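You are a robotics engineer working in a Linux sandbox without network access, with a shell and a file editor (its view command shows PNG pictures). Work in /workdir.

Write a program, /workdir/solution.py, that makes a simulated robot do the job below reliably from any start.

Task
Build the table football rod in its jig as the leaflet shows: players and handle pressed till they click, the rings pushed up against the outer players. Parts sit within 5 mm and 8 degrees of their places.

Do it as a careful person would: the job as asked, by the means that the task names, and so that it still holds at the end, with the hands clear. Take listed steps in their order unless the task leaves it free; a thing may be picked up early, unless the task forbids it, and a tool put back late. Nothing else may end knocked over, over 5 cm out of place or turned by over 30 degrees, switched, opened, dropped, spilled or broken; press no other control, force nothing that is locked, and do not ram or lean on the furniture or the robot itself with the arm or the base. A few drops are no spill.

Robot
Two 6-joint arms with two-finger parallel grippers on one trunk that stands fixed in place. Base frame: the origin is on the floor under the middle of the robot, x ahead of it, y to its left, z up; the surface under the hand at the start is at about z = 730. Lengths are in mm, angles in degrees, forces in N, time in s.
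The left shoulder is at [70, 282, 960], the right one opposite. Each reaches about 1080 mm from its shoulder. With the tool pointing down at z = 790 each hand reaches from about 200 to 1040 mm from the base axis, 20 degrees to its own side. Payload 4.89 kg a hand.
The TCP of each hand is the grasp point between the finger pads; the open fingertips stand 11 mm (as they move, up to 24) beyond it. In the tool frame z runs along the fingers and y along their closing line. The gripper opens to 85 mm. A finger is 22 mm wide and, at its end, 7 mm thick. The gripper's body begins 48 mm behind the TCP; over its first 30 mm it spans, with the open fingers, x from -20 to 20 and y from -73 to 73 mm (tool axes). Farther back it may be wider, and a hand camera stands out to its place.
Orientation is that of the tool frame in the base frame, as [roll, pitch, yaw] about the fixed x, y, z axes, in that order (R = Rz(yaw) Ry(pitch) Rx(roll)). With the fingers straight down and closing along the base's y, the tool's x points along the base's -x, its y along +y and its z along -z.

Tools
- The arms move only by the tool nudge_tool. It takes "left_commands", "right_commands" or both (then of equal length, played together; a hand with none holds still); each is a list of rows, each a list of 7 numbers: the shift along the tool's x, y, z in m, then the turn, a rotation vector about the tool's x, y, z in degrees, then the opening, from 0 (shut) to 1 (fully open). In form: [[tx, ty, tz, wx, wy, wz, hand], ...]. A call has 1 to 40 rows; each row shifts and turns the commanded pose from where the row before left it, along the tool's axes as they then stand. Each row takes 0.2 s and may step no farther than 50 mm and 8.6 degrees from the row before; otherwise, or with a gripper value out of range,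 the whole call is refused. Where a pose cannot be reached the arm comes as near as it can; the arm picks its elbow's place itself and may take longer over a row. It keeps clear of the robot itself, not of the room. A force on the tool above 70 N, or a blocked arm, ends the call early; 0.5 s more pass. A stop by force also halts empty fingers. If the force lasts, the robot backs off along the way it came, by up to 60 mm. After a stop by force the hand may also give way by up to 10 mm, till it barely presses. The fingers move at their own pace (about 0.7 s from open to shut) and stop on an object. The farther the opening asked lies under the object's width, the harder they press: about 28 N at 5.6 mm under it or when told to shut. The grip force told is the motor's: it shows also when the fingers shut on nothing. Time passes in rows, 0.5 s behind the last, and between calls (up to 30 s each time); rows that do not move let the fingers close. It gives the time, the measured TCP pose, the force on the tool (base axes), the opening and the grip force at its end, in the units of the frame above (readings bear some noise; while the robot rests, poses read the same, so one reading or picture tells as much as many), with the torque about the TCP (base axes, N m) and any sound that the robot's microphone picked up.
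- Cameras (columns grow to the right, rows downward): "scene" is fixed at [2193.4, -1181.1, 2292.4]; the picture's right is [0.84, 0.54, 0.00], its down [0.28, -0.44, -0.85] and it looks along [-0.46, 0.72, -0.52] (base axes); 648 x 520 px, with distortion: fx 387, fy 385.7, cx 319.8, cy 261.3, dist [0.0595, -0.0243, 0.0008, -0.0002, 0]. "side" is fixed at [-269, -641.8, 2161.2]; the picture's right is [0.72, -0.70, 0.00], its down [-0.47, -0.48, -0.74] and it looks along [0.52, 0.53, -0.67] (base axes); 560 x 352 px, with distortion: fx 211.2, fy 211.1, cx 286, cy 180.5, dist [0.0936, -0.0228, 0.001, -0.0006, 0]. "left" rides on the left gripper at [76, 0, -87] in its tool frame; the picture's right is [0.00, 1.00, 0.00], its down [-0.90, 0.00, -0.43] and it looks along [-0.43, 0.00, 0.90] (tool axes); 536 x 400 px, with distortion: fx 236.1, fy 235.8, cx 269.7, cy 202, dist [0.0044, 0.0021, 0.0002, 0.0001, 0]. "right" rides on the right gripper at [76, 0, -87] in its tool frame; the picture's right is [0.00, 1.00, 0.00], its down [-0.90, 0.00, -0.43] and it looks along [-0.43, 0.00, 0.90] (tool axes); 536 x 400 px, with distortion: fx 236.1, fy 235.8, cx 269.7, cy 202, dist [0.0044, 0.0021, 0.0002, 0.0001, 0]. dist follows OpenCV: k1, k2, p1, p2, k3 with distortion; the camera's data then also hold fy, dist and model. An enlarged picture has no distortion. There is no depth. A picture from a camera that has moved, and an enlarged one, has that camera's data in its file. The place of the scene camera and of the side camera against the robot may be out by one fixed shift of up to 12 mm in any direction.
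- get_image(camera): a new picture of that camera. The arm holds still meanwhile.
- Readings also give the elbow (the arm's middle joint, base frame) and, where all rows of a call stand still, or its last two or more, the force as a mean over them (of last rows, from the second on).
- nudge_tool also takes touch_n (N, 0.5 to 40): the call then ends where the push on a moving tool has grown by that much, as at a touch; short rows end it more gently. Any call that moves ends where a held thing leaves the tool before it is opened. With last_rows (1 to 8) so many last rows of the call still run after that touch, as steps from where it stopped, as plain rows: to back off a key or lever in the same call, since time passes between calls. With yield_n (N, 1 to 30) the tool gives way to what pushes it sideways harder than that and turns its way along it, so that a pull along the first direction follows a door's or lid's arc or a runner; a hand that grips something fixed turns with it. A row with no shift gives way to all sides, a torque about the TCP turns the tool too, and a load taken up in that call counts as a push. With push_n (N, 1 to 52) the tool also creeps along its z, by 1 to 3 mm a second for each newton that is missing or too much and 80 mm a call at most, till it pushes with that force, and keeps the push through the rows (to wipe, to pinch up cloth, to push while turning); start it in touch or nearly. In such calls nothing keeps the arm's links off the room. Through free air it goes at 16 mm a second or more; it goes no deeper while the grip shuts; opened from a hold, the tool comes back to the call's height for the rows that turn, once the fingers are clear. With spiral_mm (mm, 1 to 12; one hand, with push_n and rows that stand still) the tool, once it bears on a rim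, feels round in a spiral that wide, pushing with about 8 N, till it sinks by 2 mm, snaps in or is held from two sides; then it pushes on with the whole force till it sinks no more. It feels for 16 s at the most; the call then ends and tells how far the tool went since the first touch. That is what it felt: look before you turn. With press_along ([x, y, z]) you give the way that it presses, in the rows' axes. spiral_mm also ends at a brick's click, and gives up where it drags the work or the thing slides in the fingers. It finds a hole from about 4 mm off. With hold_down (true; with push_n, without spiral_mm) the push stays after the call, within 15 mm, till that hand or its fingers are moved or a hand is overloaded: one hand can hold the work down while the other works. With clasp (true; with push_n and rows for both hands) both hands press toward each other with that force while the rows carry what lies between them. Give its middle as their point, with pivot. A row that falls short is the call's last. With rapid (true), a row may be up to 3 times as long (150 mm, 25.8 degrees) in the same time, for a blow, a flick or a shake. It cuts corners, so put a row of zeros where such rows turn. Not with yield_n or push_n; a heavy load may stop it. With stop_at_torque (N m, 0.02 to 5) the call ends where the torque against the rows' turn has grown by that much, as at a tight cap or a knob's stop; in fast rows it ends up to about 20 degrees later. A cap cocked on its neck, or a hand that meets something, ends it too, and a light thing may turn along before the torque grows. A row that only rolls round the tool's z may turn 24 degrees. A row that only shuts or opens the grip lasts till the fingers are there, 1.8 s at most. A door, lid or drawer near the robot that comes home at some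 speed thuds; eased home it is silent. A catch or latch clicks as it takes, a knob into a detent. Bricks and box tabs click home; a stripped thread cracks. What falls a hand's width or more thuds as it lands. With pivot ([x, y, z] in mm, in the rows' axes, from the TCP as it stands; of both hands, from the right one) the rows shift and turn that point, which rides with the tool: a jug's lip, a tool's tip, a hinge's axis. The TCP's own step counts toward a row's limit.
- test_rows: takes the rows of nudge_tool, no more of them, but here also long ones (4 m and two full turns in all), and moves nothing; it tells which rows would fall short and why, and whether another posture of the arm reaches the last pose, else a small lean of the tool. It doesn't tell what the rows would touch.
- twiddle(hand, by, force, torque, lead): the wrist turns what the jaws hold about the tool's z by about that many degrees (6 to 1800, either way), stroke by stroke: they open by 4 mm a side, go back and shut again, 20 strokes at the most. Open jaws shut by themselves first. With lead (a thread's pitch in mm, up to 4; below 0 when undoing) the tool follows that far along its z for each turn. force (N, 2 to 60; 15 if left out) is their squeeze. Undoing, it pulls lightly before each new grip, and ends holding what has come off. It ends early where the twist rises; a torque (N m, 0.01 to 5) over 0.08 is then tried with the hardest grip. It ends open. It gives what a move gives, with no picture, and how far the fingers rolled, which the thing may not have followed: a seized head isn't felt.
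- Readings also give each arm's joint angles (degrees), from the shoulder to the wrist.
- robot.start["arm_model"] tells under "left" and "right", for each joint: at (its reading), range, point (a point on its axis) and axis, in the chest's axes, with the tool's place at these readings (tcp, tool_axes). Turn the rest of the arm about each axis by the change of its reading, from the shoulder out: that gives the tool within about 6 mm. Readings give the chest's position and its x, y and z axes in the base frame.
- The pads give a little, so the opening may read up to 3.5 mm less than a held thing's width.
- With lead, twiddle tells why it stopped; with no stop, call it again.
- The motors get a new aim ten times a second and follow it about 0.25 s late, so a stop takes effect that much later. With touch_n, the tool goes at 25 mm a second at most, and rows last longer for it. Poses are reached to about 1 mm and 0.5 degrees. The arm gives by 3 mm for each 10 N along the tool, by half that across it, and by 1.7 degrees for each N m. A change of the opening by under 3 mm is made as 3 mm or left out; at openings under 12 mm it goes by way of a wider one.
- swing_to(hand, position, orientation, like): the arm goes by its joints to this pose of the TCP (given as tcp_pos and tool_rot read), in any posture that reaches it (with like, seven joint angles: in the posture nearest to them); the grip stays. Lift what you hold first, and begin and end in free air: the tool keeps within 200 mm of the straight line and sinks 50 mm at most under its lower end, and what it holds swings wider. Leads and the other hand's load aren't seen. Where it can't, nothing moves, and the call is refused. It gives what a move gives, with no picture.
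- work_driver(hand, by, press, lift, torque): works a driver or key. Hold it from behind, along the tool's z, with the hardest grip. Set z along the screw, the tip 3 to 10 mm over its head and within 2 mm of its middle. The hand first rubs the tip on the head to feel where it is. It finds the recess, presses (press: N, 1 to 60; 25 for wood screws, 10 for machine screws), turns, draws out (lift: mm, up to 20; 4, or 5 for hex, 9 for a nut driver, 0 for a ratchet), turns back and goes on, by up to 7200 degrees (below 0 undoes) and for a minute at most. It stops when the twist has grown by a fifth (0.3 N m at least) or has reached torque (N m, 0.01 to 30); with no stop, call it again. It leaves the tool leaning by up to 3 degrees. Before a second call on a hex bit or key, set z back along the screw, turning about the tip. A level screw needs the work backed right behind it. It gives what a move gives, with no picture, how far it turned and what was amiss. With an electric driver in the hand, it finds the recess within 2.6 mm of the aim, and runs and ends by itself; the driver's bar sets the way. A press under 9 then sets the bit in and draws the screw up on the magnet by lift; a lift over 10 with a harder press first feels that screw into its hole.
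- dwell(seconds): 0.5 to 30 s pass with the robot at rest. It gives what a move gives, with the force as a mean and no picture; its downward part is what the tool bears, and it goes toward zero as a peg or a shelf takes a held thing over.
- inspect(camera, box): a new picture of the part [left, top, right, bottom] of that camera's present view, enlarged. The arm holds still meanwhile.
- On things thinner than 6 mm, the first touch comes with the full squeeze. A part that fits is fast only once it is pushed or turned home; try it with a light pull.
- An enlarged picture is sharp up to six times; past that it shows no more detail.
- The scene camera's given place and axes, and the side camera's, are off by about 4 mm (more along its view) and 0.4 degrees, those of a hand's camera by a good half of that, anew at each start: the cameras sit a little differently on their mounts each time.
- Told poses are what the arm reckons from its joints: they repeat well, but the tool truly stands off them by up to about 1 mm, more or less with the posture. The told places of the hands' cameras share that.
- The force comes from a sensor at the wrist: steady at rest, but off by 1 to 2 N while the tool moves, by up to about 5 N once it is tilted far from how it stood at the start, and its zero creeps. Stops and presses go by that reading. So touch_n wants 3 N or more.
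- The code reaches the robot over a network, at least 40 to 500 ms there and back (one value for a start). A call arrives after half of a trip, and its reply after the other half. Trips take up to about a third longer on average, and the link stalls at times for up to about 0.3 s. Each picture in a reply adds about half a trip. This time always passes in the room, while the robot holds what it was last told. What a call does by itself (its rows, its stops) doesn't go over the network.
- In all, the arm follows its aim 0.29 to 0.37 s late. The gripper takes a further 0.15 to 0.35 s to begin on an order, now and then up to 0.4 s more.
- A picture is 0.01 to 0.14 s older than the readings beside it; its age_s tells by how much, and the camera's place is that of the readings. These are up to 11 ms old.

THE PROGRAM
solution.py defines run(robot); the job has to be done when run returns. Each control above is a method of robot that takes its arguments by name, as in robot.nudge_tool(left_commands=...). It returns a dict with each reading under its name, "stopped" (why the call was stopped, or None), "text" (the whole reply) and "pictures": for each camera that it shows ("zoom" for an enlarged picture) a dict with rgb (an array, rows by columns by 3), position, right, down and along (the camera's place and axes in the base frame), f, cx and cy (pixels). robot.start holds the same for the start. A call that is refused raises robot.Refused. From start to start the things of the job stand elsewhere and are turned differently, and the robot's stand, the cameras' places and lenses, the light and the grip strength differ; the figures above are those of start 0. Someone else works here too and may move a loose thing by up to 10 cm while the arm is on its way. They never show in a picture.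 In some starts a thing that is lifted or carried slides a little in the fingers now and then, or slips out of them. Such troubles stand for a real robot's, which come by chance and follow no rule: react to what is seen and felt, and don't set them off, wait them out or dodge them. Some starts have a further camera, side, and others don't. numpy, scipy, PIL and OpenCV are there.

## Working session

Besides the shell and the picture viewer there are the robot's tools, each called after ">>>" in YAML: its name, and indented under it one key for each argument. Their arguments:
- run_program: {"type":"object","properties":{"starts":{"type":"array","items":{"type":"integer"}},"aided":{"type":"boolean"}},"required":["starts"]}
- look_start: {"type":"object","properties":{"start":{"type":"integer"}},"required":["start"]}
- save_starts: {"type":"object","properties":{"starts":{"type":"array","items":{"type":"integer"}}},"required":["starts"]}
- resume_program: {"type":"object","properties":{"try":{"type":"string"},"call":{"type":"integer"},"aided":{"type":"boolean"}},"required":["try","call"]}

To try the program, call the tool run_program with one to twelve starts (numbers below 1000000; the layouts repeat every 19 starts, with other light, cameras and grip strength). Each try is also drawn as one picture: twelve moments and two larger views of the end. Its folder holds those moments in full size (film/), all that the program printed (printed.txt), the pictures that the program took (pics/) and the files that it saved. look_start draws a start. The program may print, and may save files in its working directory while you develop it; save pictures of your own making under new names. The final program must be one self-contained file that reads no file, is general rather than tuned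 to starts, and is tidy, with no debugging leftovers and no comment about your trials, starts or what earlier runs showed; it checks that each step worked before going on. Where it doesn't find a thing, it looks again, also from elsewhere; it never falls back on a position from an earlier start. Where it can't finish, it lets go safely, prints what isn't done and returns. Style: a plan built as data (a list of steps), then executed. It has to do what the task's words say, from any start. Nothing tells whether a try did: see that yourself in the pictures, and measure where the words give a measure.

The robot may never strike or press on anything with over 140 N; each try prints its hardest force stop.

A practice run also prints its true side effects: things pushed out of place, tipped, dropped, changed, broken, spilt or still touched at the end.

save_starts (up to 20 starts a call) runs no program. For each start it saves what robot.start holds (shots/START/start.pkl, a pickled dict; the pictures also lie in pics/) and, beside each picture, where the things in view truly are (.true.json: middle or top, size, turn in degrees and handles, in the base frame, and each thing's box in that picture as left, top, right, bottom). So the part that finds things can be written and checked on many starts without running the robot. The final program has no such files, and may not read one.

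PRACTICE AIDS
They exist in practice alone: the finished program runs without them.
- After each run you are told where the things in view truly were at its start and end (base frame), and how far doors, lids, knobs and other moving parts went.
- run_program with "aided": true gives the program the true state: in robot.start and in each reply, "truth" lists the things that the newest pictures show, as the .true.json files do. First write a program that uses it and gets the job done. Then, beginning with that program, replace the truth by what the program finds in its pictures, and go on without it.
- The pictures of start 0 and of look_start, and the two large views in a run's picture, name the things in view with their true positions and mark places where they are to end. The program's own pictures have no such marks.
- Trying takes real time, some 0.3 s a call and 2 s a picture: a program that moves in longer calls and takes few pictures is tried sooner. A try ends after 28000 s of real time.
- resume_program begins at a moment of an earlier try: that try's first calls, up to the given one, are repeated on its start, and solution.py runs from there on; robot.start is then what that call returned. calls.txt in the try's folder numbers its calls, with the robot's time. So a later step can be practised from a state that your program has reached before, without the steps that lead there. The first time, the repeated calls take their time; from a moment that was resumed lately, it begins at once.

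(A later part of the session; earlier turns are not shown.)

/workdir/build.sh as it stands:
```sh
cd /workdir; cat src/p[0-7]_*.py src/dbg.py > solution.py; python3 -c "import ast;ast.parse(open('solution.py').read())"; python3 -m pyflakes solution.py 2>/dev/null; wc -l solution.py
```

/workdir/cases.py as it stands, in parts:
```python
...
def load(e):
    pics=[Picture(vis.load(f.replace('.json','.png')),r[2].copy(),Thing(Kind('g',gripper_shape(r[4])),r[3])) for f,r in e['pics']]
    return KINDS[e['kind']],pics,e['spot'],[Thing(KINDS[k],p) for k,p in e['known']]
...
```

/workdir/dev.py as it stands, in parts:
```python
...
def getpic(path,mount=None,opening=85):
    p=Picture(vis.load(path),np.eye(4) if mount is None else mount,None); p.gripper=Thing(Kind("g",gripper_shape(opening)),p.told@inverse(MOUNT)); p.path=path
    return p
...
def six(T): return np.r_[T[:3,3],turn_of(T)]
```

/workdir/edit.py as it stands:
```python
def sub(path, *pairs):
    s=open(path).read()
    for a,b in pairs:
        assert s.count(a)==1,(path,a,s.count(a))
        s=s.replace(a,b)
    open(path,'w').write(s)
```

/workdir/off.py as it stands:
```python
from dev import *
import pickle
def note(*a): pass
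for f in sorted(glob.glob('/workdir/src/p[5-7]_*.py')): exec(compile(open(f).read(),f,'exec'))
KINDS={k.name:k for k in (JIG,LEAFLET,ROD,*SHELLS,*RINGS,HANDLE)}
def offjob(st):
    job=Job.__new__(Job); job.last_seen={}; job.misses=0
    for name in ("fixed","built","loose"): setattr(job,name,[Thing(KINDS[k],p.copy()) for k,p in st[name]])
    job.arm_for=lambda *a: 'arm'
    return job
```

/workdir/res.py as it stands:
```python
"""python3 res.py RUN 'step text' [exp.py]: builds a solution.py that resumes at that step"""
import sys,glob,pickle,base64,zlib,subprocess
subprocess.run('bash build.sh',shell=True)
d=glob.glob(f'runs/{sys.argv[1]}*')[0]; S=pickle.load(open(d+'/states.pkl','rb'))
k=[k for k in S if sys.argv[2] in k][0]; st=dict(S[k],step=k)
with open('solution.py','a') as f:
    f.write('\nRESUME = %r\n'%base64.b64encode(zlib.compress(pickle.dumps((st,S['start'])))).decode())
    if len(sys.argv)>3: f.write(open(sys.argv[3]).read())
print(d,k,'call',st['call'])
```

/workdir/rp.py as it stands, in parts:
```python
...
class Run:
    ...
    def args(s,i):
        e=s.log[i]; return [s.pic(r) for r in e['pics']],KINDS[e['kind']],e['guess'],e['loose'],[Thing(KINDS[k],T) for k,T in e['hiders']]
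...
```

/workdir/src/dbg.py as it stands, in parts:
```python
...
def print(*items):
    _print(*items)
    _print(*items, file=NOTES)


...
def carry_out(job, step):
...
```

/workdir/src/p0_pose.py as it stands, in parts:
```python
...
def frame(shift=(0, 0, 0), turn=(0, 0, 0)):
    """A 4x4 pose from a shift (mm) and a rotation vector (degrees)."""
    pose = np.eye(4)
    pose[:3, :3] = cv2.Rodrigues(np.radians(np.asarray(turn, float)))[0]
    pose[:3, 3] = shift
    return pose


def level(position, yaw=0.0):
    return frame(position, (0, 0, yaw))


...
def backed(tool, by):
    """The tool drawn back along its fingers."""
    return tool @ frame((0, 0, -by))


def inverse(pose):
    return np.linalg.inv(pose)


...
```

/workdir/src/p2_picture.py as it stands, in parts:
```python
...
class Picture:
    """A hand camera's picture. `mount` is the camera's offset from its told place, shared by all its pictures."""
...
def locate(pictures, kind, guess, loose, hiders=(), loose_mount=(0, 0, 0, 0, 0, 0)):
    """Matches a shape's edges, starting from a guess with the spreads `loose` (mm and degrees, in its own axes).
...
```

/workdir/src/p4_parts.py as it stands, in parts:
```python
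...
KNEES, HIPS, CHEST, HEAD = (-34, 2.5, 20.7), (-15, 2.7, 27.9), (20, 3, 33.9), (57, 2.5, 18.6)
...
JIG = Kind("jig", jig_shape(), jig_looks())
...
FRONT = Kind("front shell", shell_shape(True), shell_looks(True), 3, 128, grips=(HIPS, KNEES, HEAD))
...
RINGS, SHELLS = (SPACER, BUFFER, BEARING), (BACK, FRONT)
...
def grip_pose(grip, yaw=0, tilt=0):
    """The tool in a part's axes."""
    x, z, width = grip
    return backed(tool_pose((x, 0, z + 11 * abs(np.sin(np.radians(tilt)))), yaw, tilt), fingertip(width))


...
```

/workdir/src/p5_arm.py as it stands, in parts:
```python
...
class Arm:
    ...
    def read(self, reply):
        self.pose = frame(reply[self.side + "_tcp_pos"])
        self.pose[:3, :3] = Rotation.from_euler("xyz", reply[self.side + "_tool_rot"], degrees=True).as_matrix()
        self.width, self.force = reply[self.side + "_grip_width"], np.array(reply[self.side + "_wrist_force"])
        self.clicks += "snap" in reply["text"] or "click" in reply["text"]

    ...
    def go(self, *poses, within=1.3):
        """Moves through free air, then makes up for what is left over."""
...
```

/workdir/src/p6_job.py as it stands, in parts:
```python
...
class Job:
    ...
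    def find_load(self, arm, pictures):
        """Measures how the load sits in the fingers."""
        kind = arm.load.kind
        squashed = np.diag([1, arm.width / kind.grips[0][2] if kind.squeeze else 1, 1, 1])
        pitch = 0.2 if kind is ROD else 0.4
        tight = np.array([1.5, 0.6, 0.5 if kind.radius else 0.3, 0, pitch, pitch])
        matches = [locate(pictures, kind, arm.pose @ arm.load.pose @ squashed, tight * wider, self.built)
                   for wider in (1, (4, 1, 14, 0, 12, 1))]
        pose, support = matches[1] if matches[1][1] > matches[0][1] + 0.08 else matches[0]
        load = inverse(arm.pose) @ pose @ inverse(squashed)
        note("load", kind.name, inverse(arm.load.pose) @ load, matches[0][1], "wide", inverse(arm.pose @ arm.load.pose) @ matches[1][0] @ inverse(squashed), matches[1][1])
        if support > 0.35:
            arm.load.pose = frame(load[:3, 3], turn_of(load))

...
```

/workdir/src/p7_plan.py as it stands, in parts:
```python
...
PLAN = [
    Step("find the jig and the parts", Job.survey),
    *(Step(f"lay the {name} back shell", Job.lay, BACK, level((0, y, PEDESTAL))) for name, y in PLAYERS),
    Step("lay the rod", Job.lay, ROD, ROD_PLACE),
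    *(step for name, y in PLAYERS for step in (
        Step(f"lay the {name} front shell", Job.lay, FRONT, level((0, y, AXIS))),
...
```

View /workdir/v/a.png

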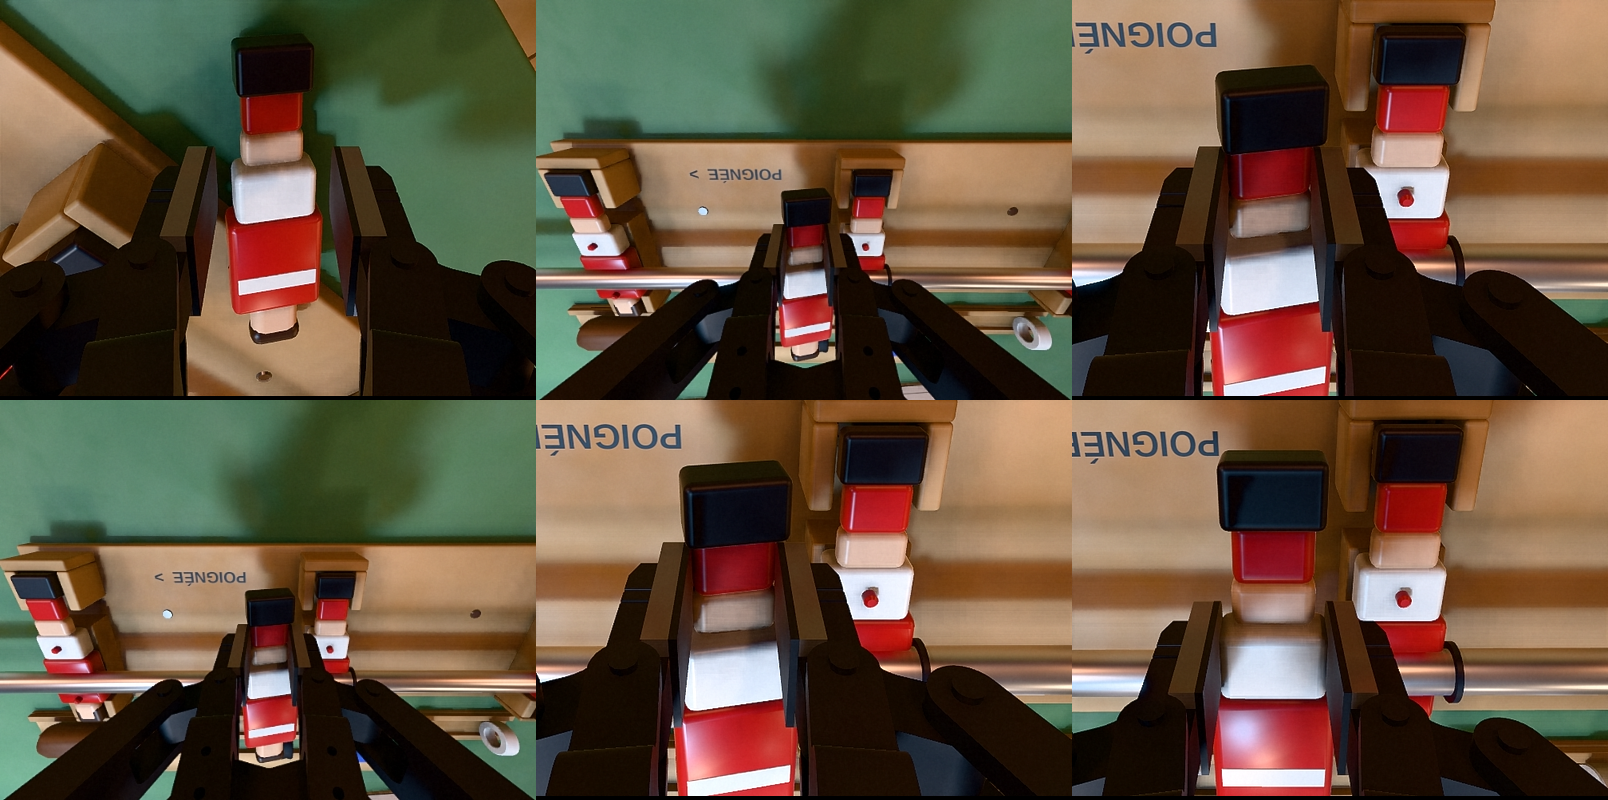

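```bash
cd /workdir && cat > t31.py <<'E'
from off import *
from rp import Run
import rp
def variants(pics,kind,guess,hid):
    tight=np.array([1.5,.6,.3,0,.4,.4]); wide=tight*(4,1,14,0,12,1)
    out=[locate(pics,kind,guess,s,hid) for s in (tight,wide,wide+(0,0.4,0,7,0,0),tight+(0,0.4,0,7,0,0))]
    return ' | '.join('%s %.2f'%(np.round(six(inverse(guess)@p),1),s) for p,s in out)
d='runs/047_start203/pics/'
M=np.eye(4); cal=[getpic(d+f'{n:03}_right.png',M) for n in (38,41,44,47)]
j,s=locate(cal,JIG,level((505.6,-40,729.7)),(2.5,2.5,0,.1,.1,.5),loose_mount=(2.5,2.5,2.5,.4,.4,.4)); print(six(j),s,six(M))
for a,g in ((239,KNEES),(246,KNEES),(296,KNEES),(328,KNEES),(360,KNEES),(385,KNEES),(417,HIPS)):
    pics=[getpic(d+f'{a}_right.png',M,g[2]+2),getpic(d+f'{a+1}_zoom.png',M,g[2]+2)]
    tool=pics[0].gripper.pose
    print(a,variants(pics,FRONT,tool@inverse(grip_pose(g,180)),[]))
n=0
for run in sorted(glob.glob('runs/03[89]_start*')):
    if not os.path.exists(run+'/log.pkl'): continue
    r=Run(run[5:])
    for i,e in enumerate(r.log):
        if e['by']=='find_load' and 'shell' in e['kind'] and e['loose'][0]==1.5:
            pics,kind,guess,loose,hid=r.args(i); print(run[-7:],kind.name[:4],variants(pics,kind,guess,hid))
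E
export OMP_NUM_THREADS=1; python3 t31.py > v/t31.txt; head -9 v/t31.txt; python3 - <<'E'
import re
rows=[l for l in open('/workdir/v/t31.txt').read().split('\n')[8:] if l]
import numpy as np
S=np.array([[float(x) for x in re.findall(r'\] (\d\.\d\d)',l)] for l in rows])
print(len(S),'gain max',(S[:,1:]-S[:,:1]).max(0),'wins',((S[:,1:]-S[:,:1])>.08).sum(0))
for l,s in zip(rows,S):
    if (s[1:]-s[0]).max()>.05: print(l)
E
```

```text
[505.79 -40.38 729.7    0.04  -0.02  -0.22] 0.8186219334602356 [ 0.63  0.32 -0.93 -0.11  0.06  0.05]
239 [-1.2  0.3  0.   0.   0.1  0.2] 0.33 | [-3.   0.1 -0.1  0.   6.1  0.1] 0.37 | [-4.  -0.9 -4.3 12.2  7.5 -0.2] 0.38 | [-0.7 -1.4 -0.1  6.4 -0.1  0.1] 0.37
246 [-1.   0.3 -0.  -0.   0.   0.3] 0.38 | [-3.1  0.1 -0.4 -0.   6.5  0.2] 0.42 | [-3.1 -1.  -2.3 12.4  6.2 -0.2] 0.37 | [-0.7 -1.5 -0.1  9.9 -0.2 -0. ] 0.39
296 [-0.6  0.1  0.   0.   0.1  0.3] 0.32 | [-9.1 -0.1 -4.6  0.   3.1  0.2] 0.39 | [-1.3 -1.8  2.   5.5  4.7 -0.1] 0.33 | [-0.5 -1.5  0.   7.5  0.   0.1] 0.36
328 [-0.8  0.2 -0.   0.   0.   0.2] 0.36 | [-3.1  0.1 -0.9 -0.   6.6  0. ] 0.40 | [-2.8  0.7 -1.   3.8  6.  -0.1] 0.40 | [-0.4 -1.6 -0.1  9.3 -0.3 -0. ] 0.43
360 [-0.2  0.1  0.  -0.   0.   0.2] 0.33 | [-5.3  0.3 -6.4 -0.   9.5  0.3] 0.34 | [-11.6   1.   -9.1   8.7   5.1   0.2] 0.44 | [-0.3 -1.7 -0.   7.4 -0.1  0. ] 0.45
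385 [-0.4 -0.4  0.   0.   0.   0.1] 0.34 | [-7.9 -0.2 -3.5  0.   2.8  0.2] 0.40 | [-7.6  0.4 -3.1  4.1  2.4  0.1] 0.41 | [-0.4 -1.7 -0.1  6.  -0.1  0.2] 0.38
417 [-0.7  1.2  0.2 -0.   0.5 -0.5] 0.30 | [-9.9 -0.5 -0.4  0.  -6.5 -0. ] 0.40 | [-9.5  1.8  3.3 -0.8 -2.5 -0.4] 0.38 | [-1.4  1.5  0.1 -1.3  0.1 -0.1] 0.25
tart100 back [ 1.1  0.8 -0.1 -0.  -0.1  0.1] 0.56 | [ 0.8  0.9 -2.9 -0.   3.2  0.1] 0.70 | [ 1.1  1.  -2.3  0.3  1.6  0.2] 0.68 | [ 1.1  0.7 -0.1 -0.6 -0.1  0.1] 0.57
104 gain max [0.27 0.27 0.05] wins [9 8 0]
tart100 back [ 1.1  0.8 -0.1 -0.  -0.1  0.1] 0.56 | [ 0.8  0.9 -2.9 -0.   3.2  0.1] 0.70 | [ 1.1  1.  -2.3  0.3  1.6  0.2] 0.68 | [ 1.1  0.7 -0.1 -0.6 -0.1  0.1] 0.57
tart100 back [ 0.5 -0.2  0.3 -0.  -0.3  0.1] 0.85 | [ 0.1 -0.2  0.6 -0.  -0.1  0.1] 0.88 | [ 0.3 -0.4  0.6 -0.7 -0.3  0.1] 0.90 | [ 0.5 -0.3  0.2 -0.  -0.3  0.1] 0.87
tart100 fron [-0.4  0.5 -0.2 -0.  -0.2 -0.4] 0.68 | [ 0.1  0.5 -0.9 -0.  -0.8 -0.5] 0.75 | [ 0.1  0.6 -1.  -1.2 -0.7 -0.3] 0.71 | [-0.4  0.6 -0.3 -0.2 -0.1 -0.4] 0.70
tart101 back [-0.1  0.7  0.5 -0.  -0.3 -0.6] 0.73 | [ 0.1  0.7  2.6 -0.  -3.  -0.5] 0.74 | [-0.1  0.6  2.7 -0.3 -2.6 -0.5] 0.79 | [-0.1  0.7  0.5  0.3 -0.3 -0.6] 0.74
tart102 fron [-1.7  0.7 -0.5  0.   0.3 -0.3] 0.89 | [-1.6  0.8 -1.   0.   0.3 -0.2] 0.93 | [-1.7  0.8 -0.8  0.5  0.8 -0.2] 0.95 | [-1.7  0.8 -0.5  0.4  0.3 -0.2] 0.88
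tart104 fron [ 0.1  0.1 -0.  -0.   0.  -0.3] 0.88 | [ 0.5  0.1 -0.3  0.  -0.6 -0.3] 0.86 | [-0.2 -0.5  0.2  1.   0.2  0.2] 0.78 | [ 0.1  0.  -0.  -0.8  0.  -0.3] 0.93
tart105 fron [-0.8 -0.1 -0.2 -0.  -0.  -0.1] 0.72 | [-0.1 -0.1 -1.3  0.  -1.8  0.1] 0.78 | [-0.1 -0.1 -1.2  0.1 -1.8  0.1] 0.79 | [-0.8 -0.2 -0.1 -0.4 -0.  -0.1] 0.70
tart107 back [ 0.4  0.3  0.2 -0.  -0.2  0.3] 0.63 | [-0.4 -0.  -2.7 -0.   3.4 -0. ] 0.90 | [-0.3  0.1 -2.7  0.3  3.4  0. ] 0.90 | [ 0.3 -0.4  0.2 -3.9 -0.2  0.3] 0.67
tart107 fron [-1.8 -0.1 -0.5 -0.   0.8 -0. ] 0.80 | [-1.  -0.2 -1.4 -0.   1.  -0.1] 0.86 | [-1.  -0.2 -1.5  0.2  0.9 -0.1] 0.85 | [-1.8 -0.  -0.5  0.4  0.8 -0. ] 0.78
tart107 fron [ 1.7  0.3  0.5  0.  -0.5  0.4] 0.80 | [ 0.7 -0.1 -3.  -0.   4.5 -0.1] 0.89 | [ 0.8 -0.1 -3.1  0.3  4.5 -0.1] 0.88 | [ 1.7  0.   0.4 -2.  -0.5  0.4] 0.75
tart108 back [-0.6  0.6 -0.3  0.   0.1  0.2] 0.74 | [ 0.3  0.6 -0.6  0.  -1.7  0.3] 0.79 | [ 0.4  0.6 -0.6  0.2 -2.7  0.3] 0.74 | [-0.7  0.6 -0.3 -0.1  0.1  0.2] 0.74
tart110 fron [-1.4  1.1 -0.1  0.  -0.3 -0.2] 0.75 | [-1.   1.1 -0.6  0.  -1.1 -0.1] 0.79 | [-1.   1.  -0.7 -0.4 -1.  -0.1] 0.80 | [-1.5  1.1 -0.  -0.5 -0.3 -0.2] 0.73
tart110 fron [-0.1  0.9 -0.2 -0.  -0.2 -0.4] 0.64 | [ 1.   0.9 -1.6  0.  -2.2 -0.2] 0.77 | [ 0.9  0.8 -1.6 -0.3 -2.2 -0.2] 0.74 | [-0.1  1.  -0.1 -0.1 -0.1 -0.4] 0.69
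tart110 fron [ 1.3 -0.4  0.5  0.  -0.9 -0.6] 0.57 | [ 0.4  0.2 -2.8 -0.   2.6 -0.1] 0.82 | [ 0.5  0.2 -3.1 -0.2  2.  -0. ] 0.76 | [ 0.6  0.2  0.2  3.3 -0.3 -0.6] 0.57
tart111 back [ 1.3  1.   0.2 -0.  -0.1  0.1] 0.69 | [ 1.5  1.   0.8  0.  -2.1  0.1] 0.74 | [ 1.7  1.2  0.8  0.6 -1.7  0.2] 0.69 | [ 1.3  1.   0.2 -0.1 -0.1  0.2] 0.68
tart111 back [-0.  -0.4 -0.1  0.  -0.2  0.3] 0.59 | [ 0.9 -0.3 -2.7 -0.  -2.9  0. ] 0.83 | [ 0.9 -0.2 -2.7  0.2 -2.9  0. ] 0.82 | [-0.  -0.4 -0.1 -0.2 -0.2  0.2] 0.56
tart111 fron [ 0.1  0.3 -0.1  0.   0.2  0.1] 0.65 | [-0.3  0.1 -1.8 -0.   3.1 -0.2] 0.86 | [-0.3  0.  -1.8 -0.4  3.1 -0.2] 0.91 | [ 0.1 -0.7  0.  -6.6  0.1  0.1] 0.51
tart112 back [ 0.8 -0.1 -0.2  0.  -0.2 -0.1] 0.76 | [ 0.4  0.   0.2  0.  -1.8  0. ] 0.92 | [ 0.4  0.   0.2 -0.  -1.8  0. ] 0.90 | [ 0.8 -0.2 -0.2 -0.8 -0.3 -0. ] 0.71
tart117 back [ 0.3  0.5 -0.2 -0.   0.2  0.1] 0.79 | [-0.1  0.6 -1.1 -0.   2.5  0.1] 0.89 | [-0.1  0.6 -1.1 -0.   2.5  0.2] 0.88 | [ 0.3  0.6 -0.2  0.3  0.1  0.1] 0.77
```

>>> save_starts:
  starts: [203]

```text
shots/203: start.pkl, pics/000_scene.true.json, pics/000_right.true.json, pics/000_left.true.json, pics/000_side.true.json
```

```bash
cd /workdir && python3 - <<'E'
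s=open('t31.py').read()
s=s.replace("d='runs/047","""st=pickle.load(open('shots/203/start.pkl','rb'))
tp=frame(st['right_tcp_pos']); tp[:3,:3]=Rotation.from_euler('xyz',st['right_tool_rot'],degrees=True).as_matrix()
MOUNT[:]=inverse(tp)@Picture(st['pictures']['right'],np.eye(4),None).told; print(six(MOUNT))
d='runs/047""").replace("n=0\n","sys.exit()\n")
open('t32.py','w').write(s)
E
export OMP_NUM_THREADS=1; python3 t32.py
```

```text
[ 76.    -0.03 -86.5  -20.06 -20.04  88.47]
[505.81 -40.38 729.7    0.04  -0.02  -0.23] 0.8181536793708801 [ 0.65  0.33 -0.93 -0.1   0.06  0.05]
239 [-0.6  0.3 -0.  -0.   0.   0.2] 0.32 | [-2.7  0.1 -0.6 -0.   6.2  0. ] 0.37 | [-4.2  0.4 -4.2 -1.1  9.2  0.4] 0.44 | [ 0.  -1.4 -0.1 10.9 -0.3  0. ] 0.38
246 [-0.5  0.4 -0.  -0.   0.   0.3] 0.38 | [-2.7  0.2 -0.8 -0.   6.6  0.1] 0.43 | [-2.8  0.4 -1.1  1.6  6.8  0. ] 0.44 | [-0.1 -1.5 -0.2  9.5 -0.3 -0.1] 0.39
296 [ 0.1  0.2 -0.  -0.   0.1  0.2] 0.35 | [-8.8  0.1 -5.2 -0.   3.2  0.2] 0.41 | [-8.3  0.2 -4.8  5.8  2.6  0. ] 0.41 | [ 0.1 -1.5 -0.   7.4 -0.1 -0. ] 0.34
328 [-0.3  0.3 -0.1 -0.  -0.1  0.2] 0.36 | [-3.7  0.5 -4.9  0.   8.9  0.4] 0.40 | [-2.6  0.6 -1.4  2.8  6.1 -0.1] 0.39 | [ 0.2 -1.5 -0.1  9.5 -0.3  0. ] 0.41
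360 [ 0.2  0.2 -0.  -0.   0.   0.2] 0.34 | [-5.1  0.3 -6.5 -0.  10.7  0.2] 0.37 | [-9.1  0.6 -6.3  3.4  3.6  0.1] 0.42 | [ 0.3 -1.7 -0.1  7.2 -0.2 -0. ] 0.42
385 [ 0.1 -0.  -0.  -0.   0.  -0. ] 0.33 | [-7.5 -0.1 -4.  -0.   2.8  0.1] 0.39 | [-7.2  0.5 -3.4  4.5  2.3  0.1] 0.43 | [ 0.2 -1.7 -0.1  7.4 -0.2  0.2] 0.38
417 [-0.1  1.3  0.2 -0.   0.3 -0.5] 0.31 | [-8.3  0.8  1.   0.  -7.3  0.3] 0.37 | [-13.5   2.1  -0.5  -0.2   1.6   0.1] 0.40 | [-0.5  2.3  0.1 -0.7  0.1  0. ] 0.26
```

```bash
cd /workdir && sed -i 's/grip_pose(g,180)/grip_pose(g,0)/' t32.py && export OMP_NUM_THREADS=1; python3 t32.py
```

```text
[ 76.    -0.03 -86.5  -20.06 -20.04  88.47]
[505.81 -40.38 729.7    0.04  -0.02  -0.23] 0.8181536793708801 [ 0.65  0.33 -0.93 -0.1   0.06  0.05]
239 [-0.4  0.2 -0.   0.  -0.  -0. ] 0.59 | [ 0.   0.2  0.6  0.  -1.5 -0.1] 0.61 | [ -0.1  -0.7   0.3 -11.1  -0.3  -0. ] 0.89 | [ -0.1  -0.7   0.2 -11.2  -0.2  -0. ] 0.89
246 [-0.1  0.2 -0.   0.  -0.  -0. ] 0.53 | [ 0.2  0.2  0.4  0.  -1.3 -0. ] 0.57 | [  0.1  -0.7   0.3 -11.   -0.6  -0. ] 0.94 | [  0.   -0.8   0.1 -11.2  -0.2  -0. ] 0.89
296 [-0.2  0.2  0.   0.  -0.1  0. ] 0.56 | [-0.1  0.2  1.   0.  -1.4  0. ] 0.54 | [ 0.1 -0.6  0.7 -9.7 -1.2  0. ] 0.91 | [ 0.  -0.6  0.3 -9.9 -0.5  0. ] 0.90
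328 [-0.3  0.1  0.   0.   0.   0. ] 0.55 | [ 0.   0.1  0.2  0.  -1.6 -0. ] 0.64 | [ -0.4  -0.7   0.2 -10.4  -0.3  -0. ] 0.91 | [ -0.3  -0.7   0.2 -10.4  -0.2  -0.1] 0.91
360 [-0.4  0.2 -0.   0.  -0.   0. ] 0.55 | [ 0.   0.2  0.4  0.  -1.7  0. ] 0.63 | [-0.2 -0.5  0.3 -9.5 -0.8  0. ] 0.95 | [-0.3 -0.6  0.2 -9.5 -0.4  0. ] 0.91
385 [-0.5  0.3 -0.   0.  -0.  -0. ] 0.63 | [ 0.2  0.3  0.6  0.  -2.4  0.1] 0.60 | [-0.1 -0.4  0.7 -8.1 -1.4 -0. ] 0.91 | [-0.4 -0.4  0.1 -7.2 -0.3 -0. ] 0.81
417 [ 0.2  0.3  0.   0.  -0.2 -0. ] 0.82 | [ 0.2  0.3 -0.   0.  -0.6 -0. ] 0.84 | [ 0.2  0.4 -0.   0.2 -0.6 -0. ] 0.83 | [ 0.1  0.4  0.1  0.2 -0.2 -0. ] 0.85
```

```bash
cd /workdir && python3 - <<'E'
from edit import sub
sub('src/p6_job.py',
('''        matches = [locate(pictures, kind, arm.pose @ arm.load.pose @ squashed, tight * wider, self.built)
                   for wider in (1, (4, 1, 14, 0, 12, 1))]
''','''        wide = tight * (4, 1, 14, 0, 12, 1) + ((0, 0.4, 0, 7, 0, 0) if kind in SHELLS else 0)
        matches = [locate(pictures, kind, arm.pose @ arm.load.pose @ squashed, loose, self.built)
                   for loose in (tight, wide)]
'''))
E
cat > exp3.py <<'E'
def experiment(job, spy):
    FRONT.grips = (KNEES,)
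    _grasp = Arm.grasp
    rolls = [11, -11]
    def grasp(self, kind, tool, hold):
        roll = rolls.pop() if rolls else 0
        t = tool @ frame((0, 0, 20)) @ frame(turn=(roll, 0, 0)) @ frame((0, 0, -21))
        self.go(backed(t, 25))
        _grasp(self, kind, t, hold)
    Arm.grasp = grasp
    for s in PLAN:
        if any(k in s.text for k in ("middle front", "middle player", "right front", "right player")):
            carry_out(job, s)
E
python3 res.py 039_start112 'lay the middle front shell' exp3.py
```

```text
1721 solution.py
runs/039_start112 lay the middle front shell call 230
```

>>> resume_program:
  try: "039_start112"
  call: 230
  aided: true

```text
start 112: the program ran to its end; ended at 611 s after 85 calls; force stops 0; side effects: none; picture: runs/049_start112/film.png
truly, at the start (base frame, mm): player back shell middle [543.0, 272.0, 739.0], turned -101.0 degrees; player back shell middle [542.0, -304.0, 739.0], turned 79.0 degrees; player back shell middle [622.0, -455.0, 739.0], turned -13.0 degrees; football rod middle [781.0, -80.0, 758.0], turned 0.0 degrees; spacer middle [722.0, 74.0, 749.0], turned 0.0 degrees; buffer middle [722.0, -74.0, 751.0], turned 91.0 degrees; spacer middle [722.0, 149.0, 749.0], turned 0.0 degrees; buffer middle [722.0, -139.0, 751.0], turned -90.0 degrees; bearing middle [722.0, 5.0, 753.0], turned 180.0 degrees; player front shell middle [714.0, 279.0, 737.0], turned -17.0 degrees; player front shell middle [476.0, 152.0, 737.0], turned 164.0 degrees; player front shell middle [514.0, -465.0, 737.0], turned 49.0 degrees; rod handle middle [722.0, -255.0, 750.0], turned -2.0 degrees
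truly, at the end (base frame, mm): player back shell middle [606.0, 149.0, 770.0], turned -90.0 degrees; player back shell middle [606.0, -40.0, 770.0], turned -90.0 degrees; player back shell middle [607.0, -230.0, 770.0], turned -90.0 degrees; football rod middle [625.0, -75.0, 775.0], turned -180.0 degrees; spacer middle [722.0, 74.0, 749.0], turned 0.0 degrees; buffer middle [722.0, -74.0, 751.0], turned 91.0 degrees; spacer middle [722.0, 149.0, 749.0], turned 0.0 degrees; buffer middle [722.0, -139.0, 751.0], turned -90.0 degrees; bearing middle [722.0, 5.0, 753.0], turned 180.0 degrees; player front shell middle [606.0, 149.0, 782.0], turned -90.0 degrees; player front shell middle [606.0, -40.0, 782.0], turned -90.0 degrees; player front shell middle [607.0, -230.0, 782.0], turned -90.0 degrees; rod handle middle [722.0, -255.0, 750.0], turned -2.0 degrees; leaflet middle [969.0, -119.0, 863.0], turned -87.0 degrees
```

```bash
cd /workdir && cat runs/048_start112/notes.txt
```

```text
cat: runs/048_start112/notes.txt: No such file or directory
```

```bash
cd /workdir && cat runs/049_start112/notes.txt
```

```text
AT call 230 cpu 0.94 MB 96
STEP lay the middle front shell
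look front shell (1.3 0.8 0.0 | 0.0 0.0 0.1) 0.99
look front shell (0.2 0.1 0.0 | 0.0 0.0 -0.0) 1.02
grasp left (481.9 184.1 757.4 | 136.7 102.5 9.5) 21.70 hold (-34.0 0.0 26.5 | 0.0 180.0 0.0) 0.00
      TRUE player front shell [604.0, -84.0, 805.0] -90.00 10 [795.0, 815.0]
load front shell (0.3 -1.2 -1.7 | -7.9 -1.3 0.2) 0.53 wide (0.3 -1.2 -1.7 | -7.9 -1.3 0.2) 0.79
target (0.3 0.2 0.0 | 0.0 0.0 0.1) 0.78
seat (-0.8 0.3 -4.8 | 0.2 -0.4 -0.3) [-0.2 0.2 -0.7]
      TRUE player front shell [604.0, -83.0, 808.0] -90.00 3 [798.0, 817.0]
load front shell (-0.2 -0.5 0.1 | 0.0 -0.1 0.1) 0.80 wide (-0.7 -0.8 0.9 | -2.5 0.2 0.1) 0.88
target (0.8 0.4 0.0 | 0.0 -0.0 0.2) 0.78
seat (0.0 0.1 -0.2 | -0.4 -0.2 -0.4) [-0.4 0.3 0.0]
      TRUE player front shell [606.0, -40.0, 783.0] -90.00 1 [775.0, 791.0]
confirm front shell (-0.3 0.3 0.6 | -0.0 -2.1 0.0) 0.90
AT call 257 cpu 3.11 MB 117
STEP press the middle player shut
press from 1.39
      CALL 266 548.10 None heard: snap
press True 0.19
AT call 272 cpu 3.16 MB 117
STEP lay the right front shell
look front shell (1.3 0.5 -0.0 | 0.0 0.0 -0.1) 1.07
look front shell (0.2 0.0 -0.0 | 0.0 0.0 -0.1) 1.11
grasp right (536.4 -491.3 756.7 | -158.7 60.0 -5.9) 21.70 hold (-34.0 0.0 26.5 | 0.0 180.0 0.0) 0.00
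      TRUE player front shell [606.0, -189.0, 805.0] -90.00 11 [795.0, 815.0]
load front shell (1.3 0.5 -1.2 | 9.1 -1.6 -0.2) 0.57 wide (1.3 0.5 -1.2 | 9.1 -1.6 -0.2) 0.89
target (0.0 0.2 -0.0 | 0.0 0.0 0.1) 0.79
seat (0.2 -0.5 -3.8 | -0.2 -0.2 0.0) [-0.7 0.9 -0.5]
load front shell (0.1 0.2 0.3 | 0.0 -0.2 0.1) 0.87 wide (-0.2 0.2 0.8 | -0.2 -0.8 0.1) 0.87
target (0.8 0.1 0.0 | -0.0 0.0 -0.1) 0.75
seat (-0.6 0.3 -1.4 | 0.2 -0.0 0.2) [-0.7 0.5 0.6]
      TRUE player front shell [606.0, -230.0, 783.0] -90.00 1 [775.0, 791.0]
confirm front shell (-0.3 0.8 2.2 | -0.0 -0.9 -0.2) 1.06
AT call 300 cpu 5.48 MB 118
STEP press the right player shut
press from 1.55
      CALL 309 605.20 None heard: snap
press True 0.35
```

```bash
cd /workdir && bash build.sh && cat brief.sh
```

```text
1721 solution.py
grep -h "DROP\|examine\|TRUTH\|Trouble\|hand over\|Not done\|is built\|CALL.*force\|CALL.*block\|STEP\|^grasp" runs/$1*/notes.txt | cut -c1-${2:-210}
```

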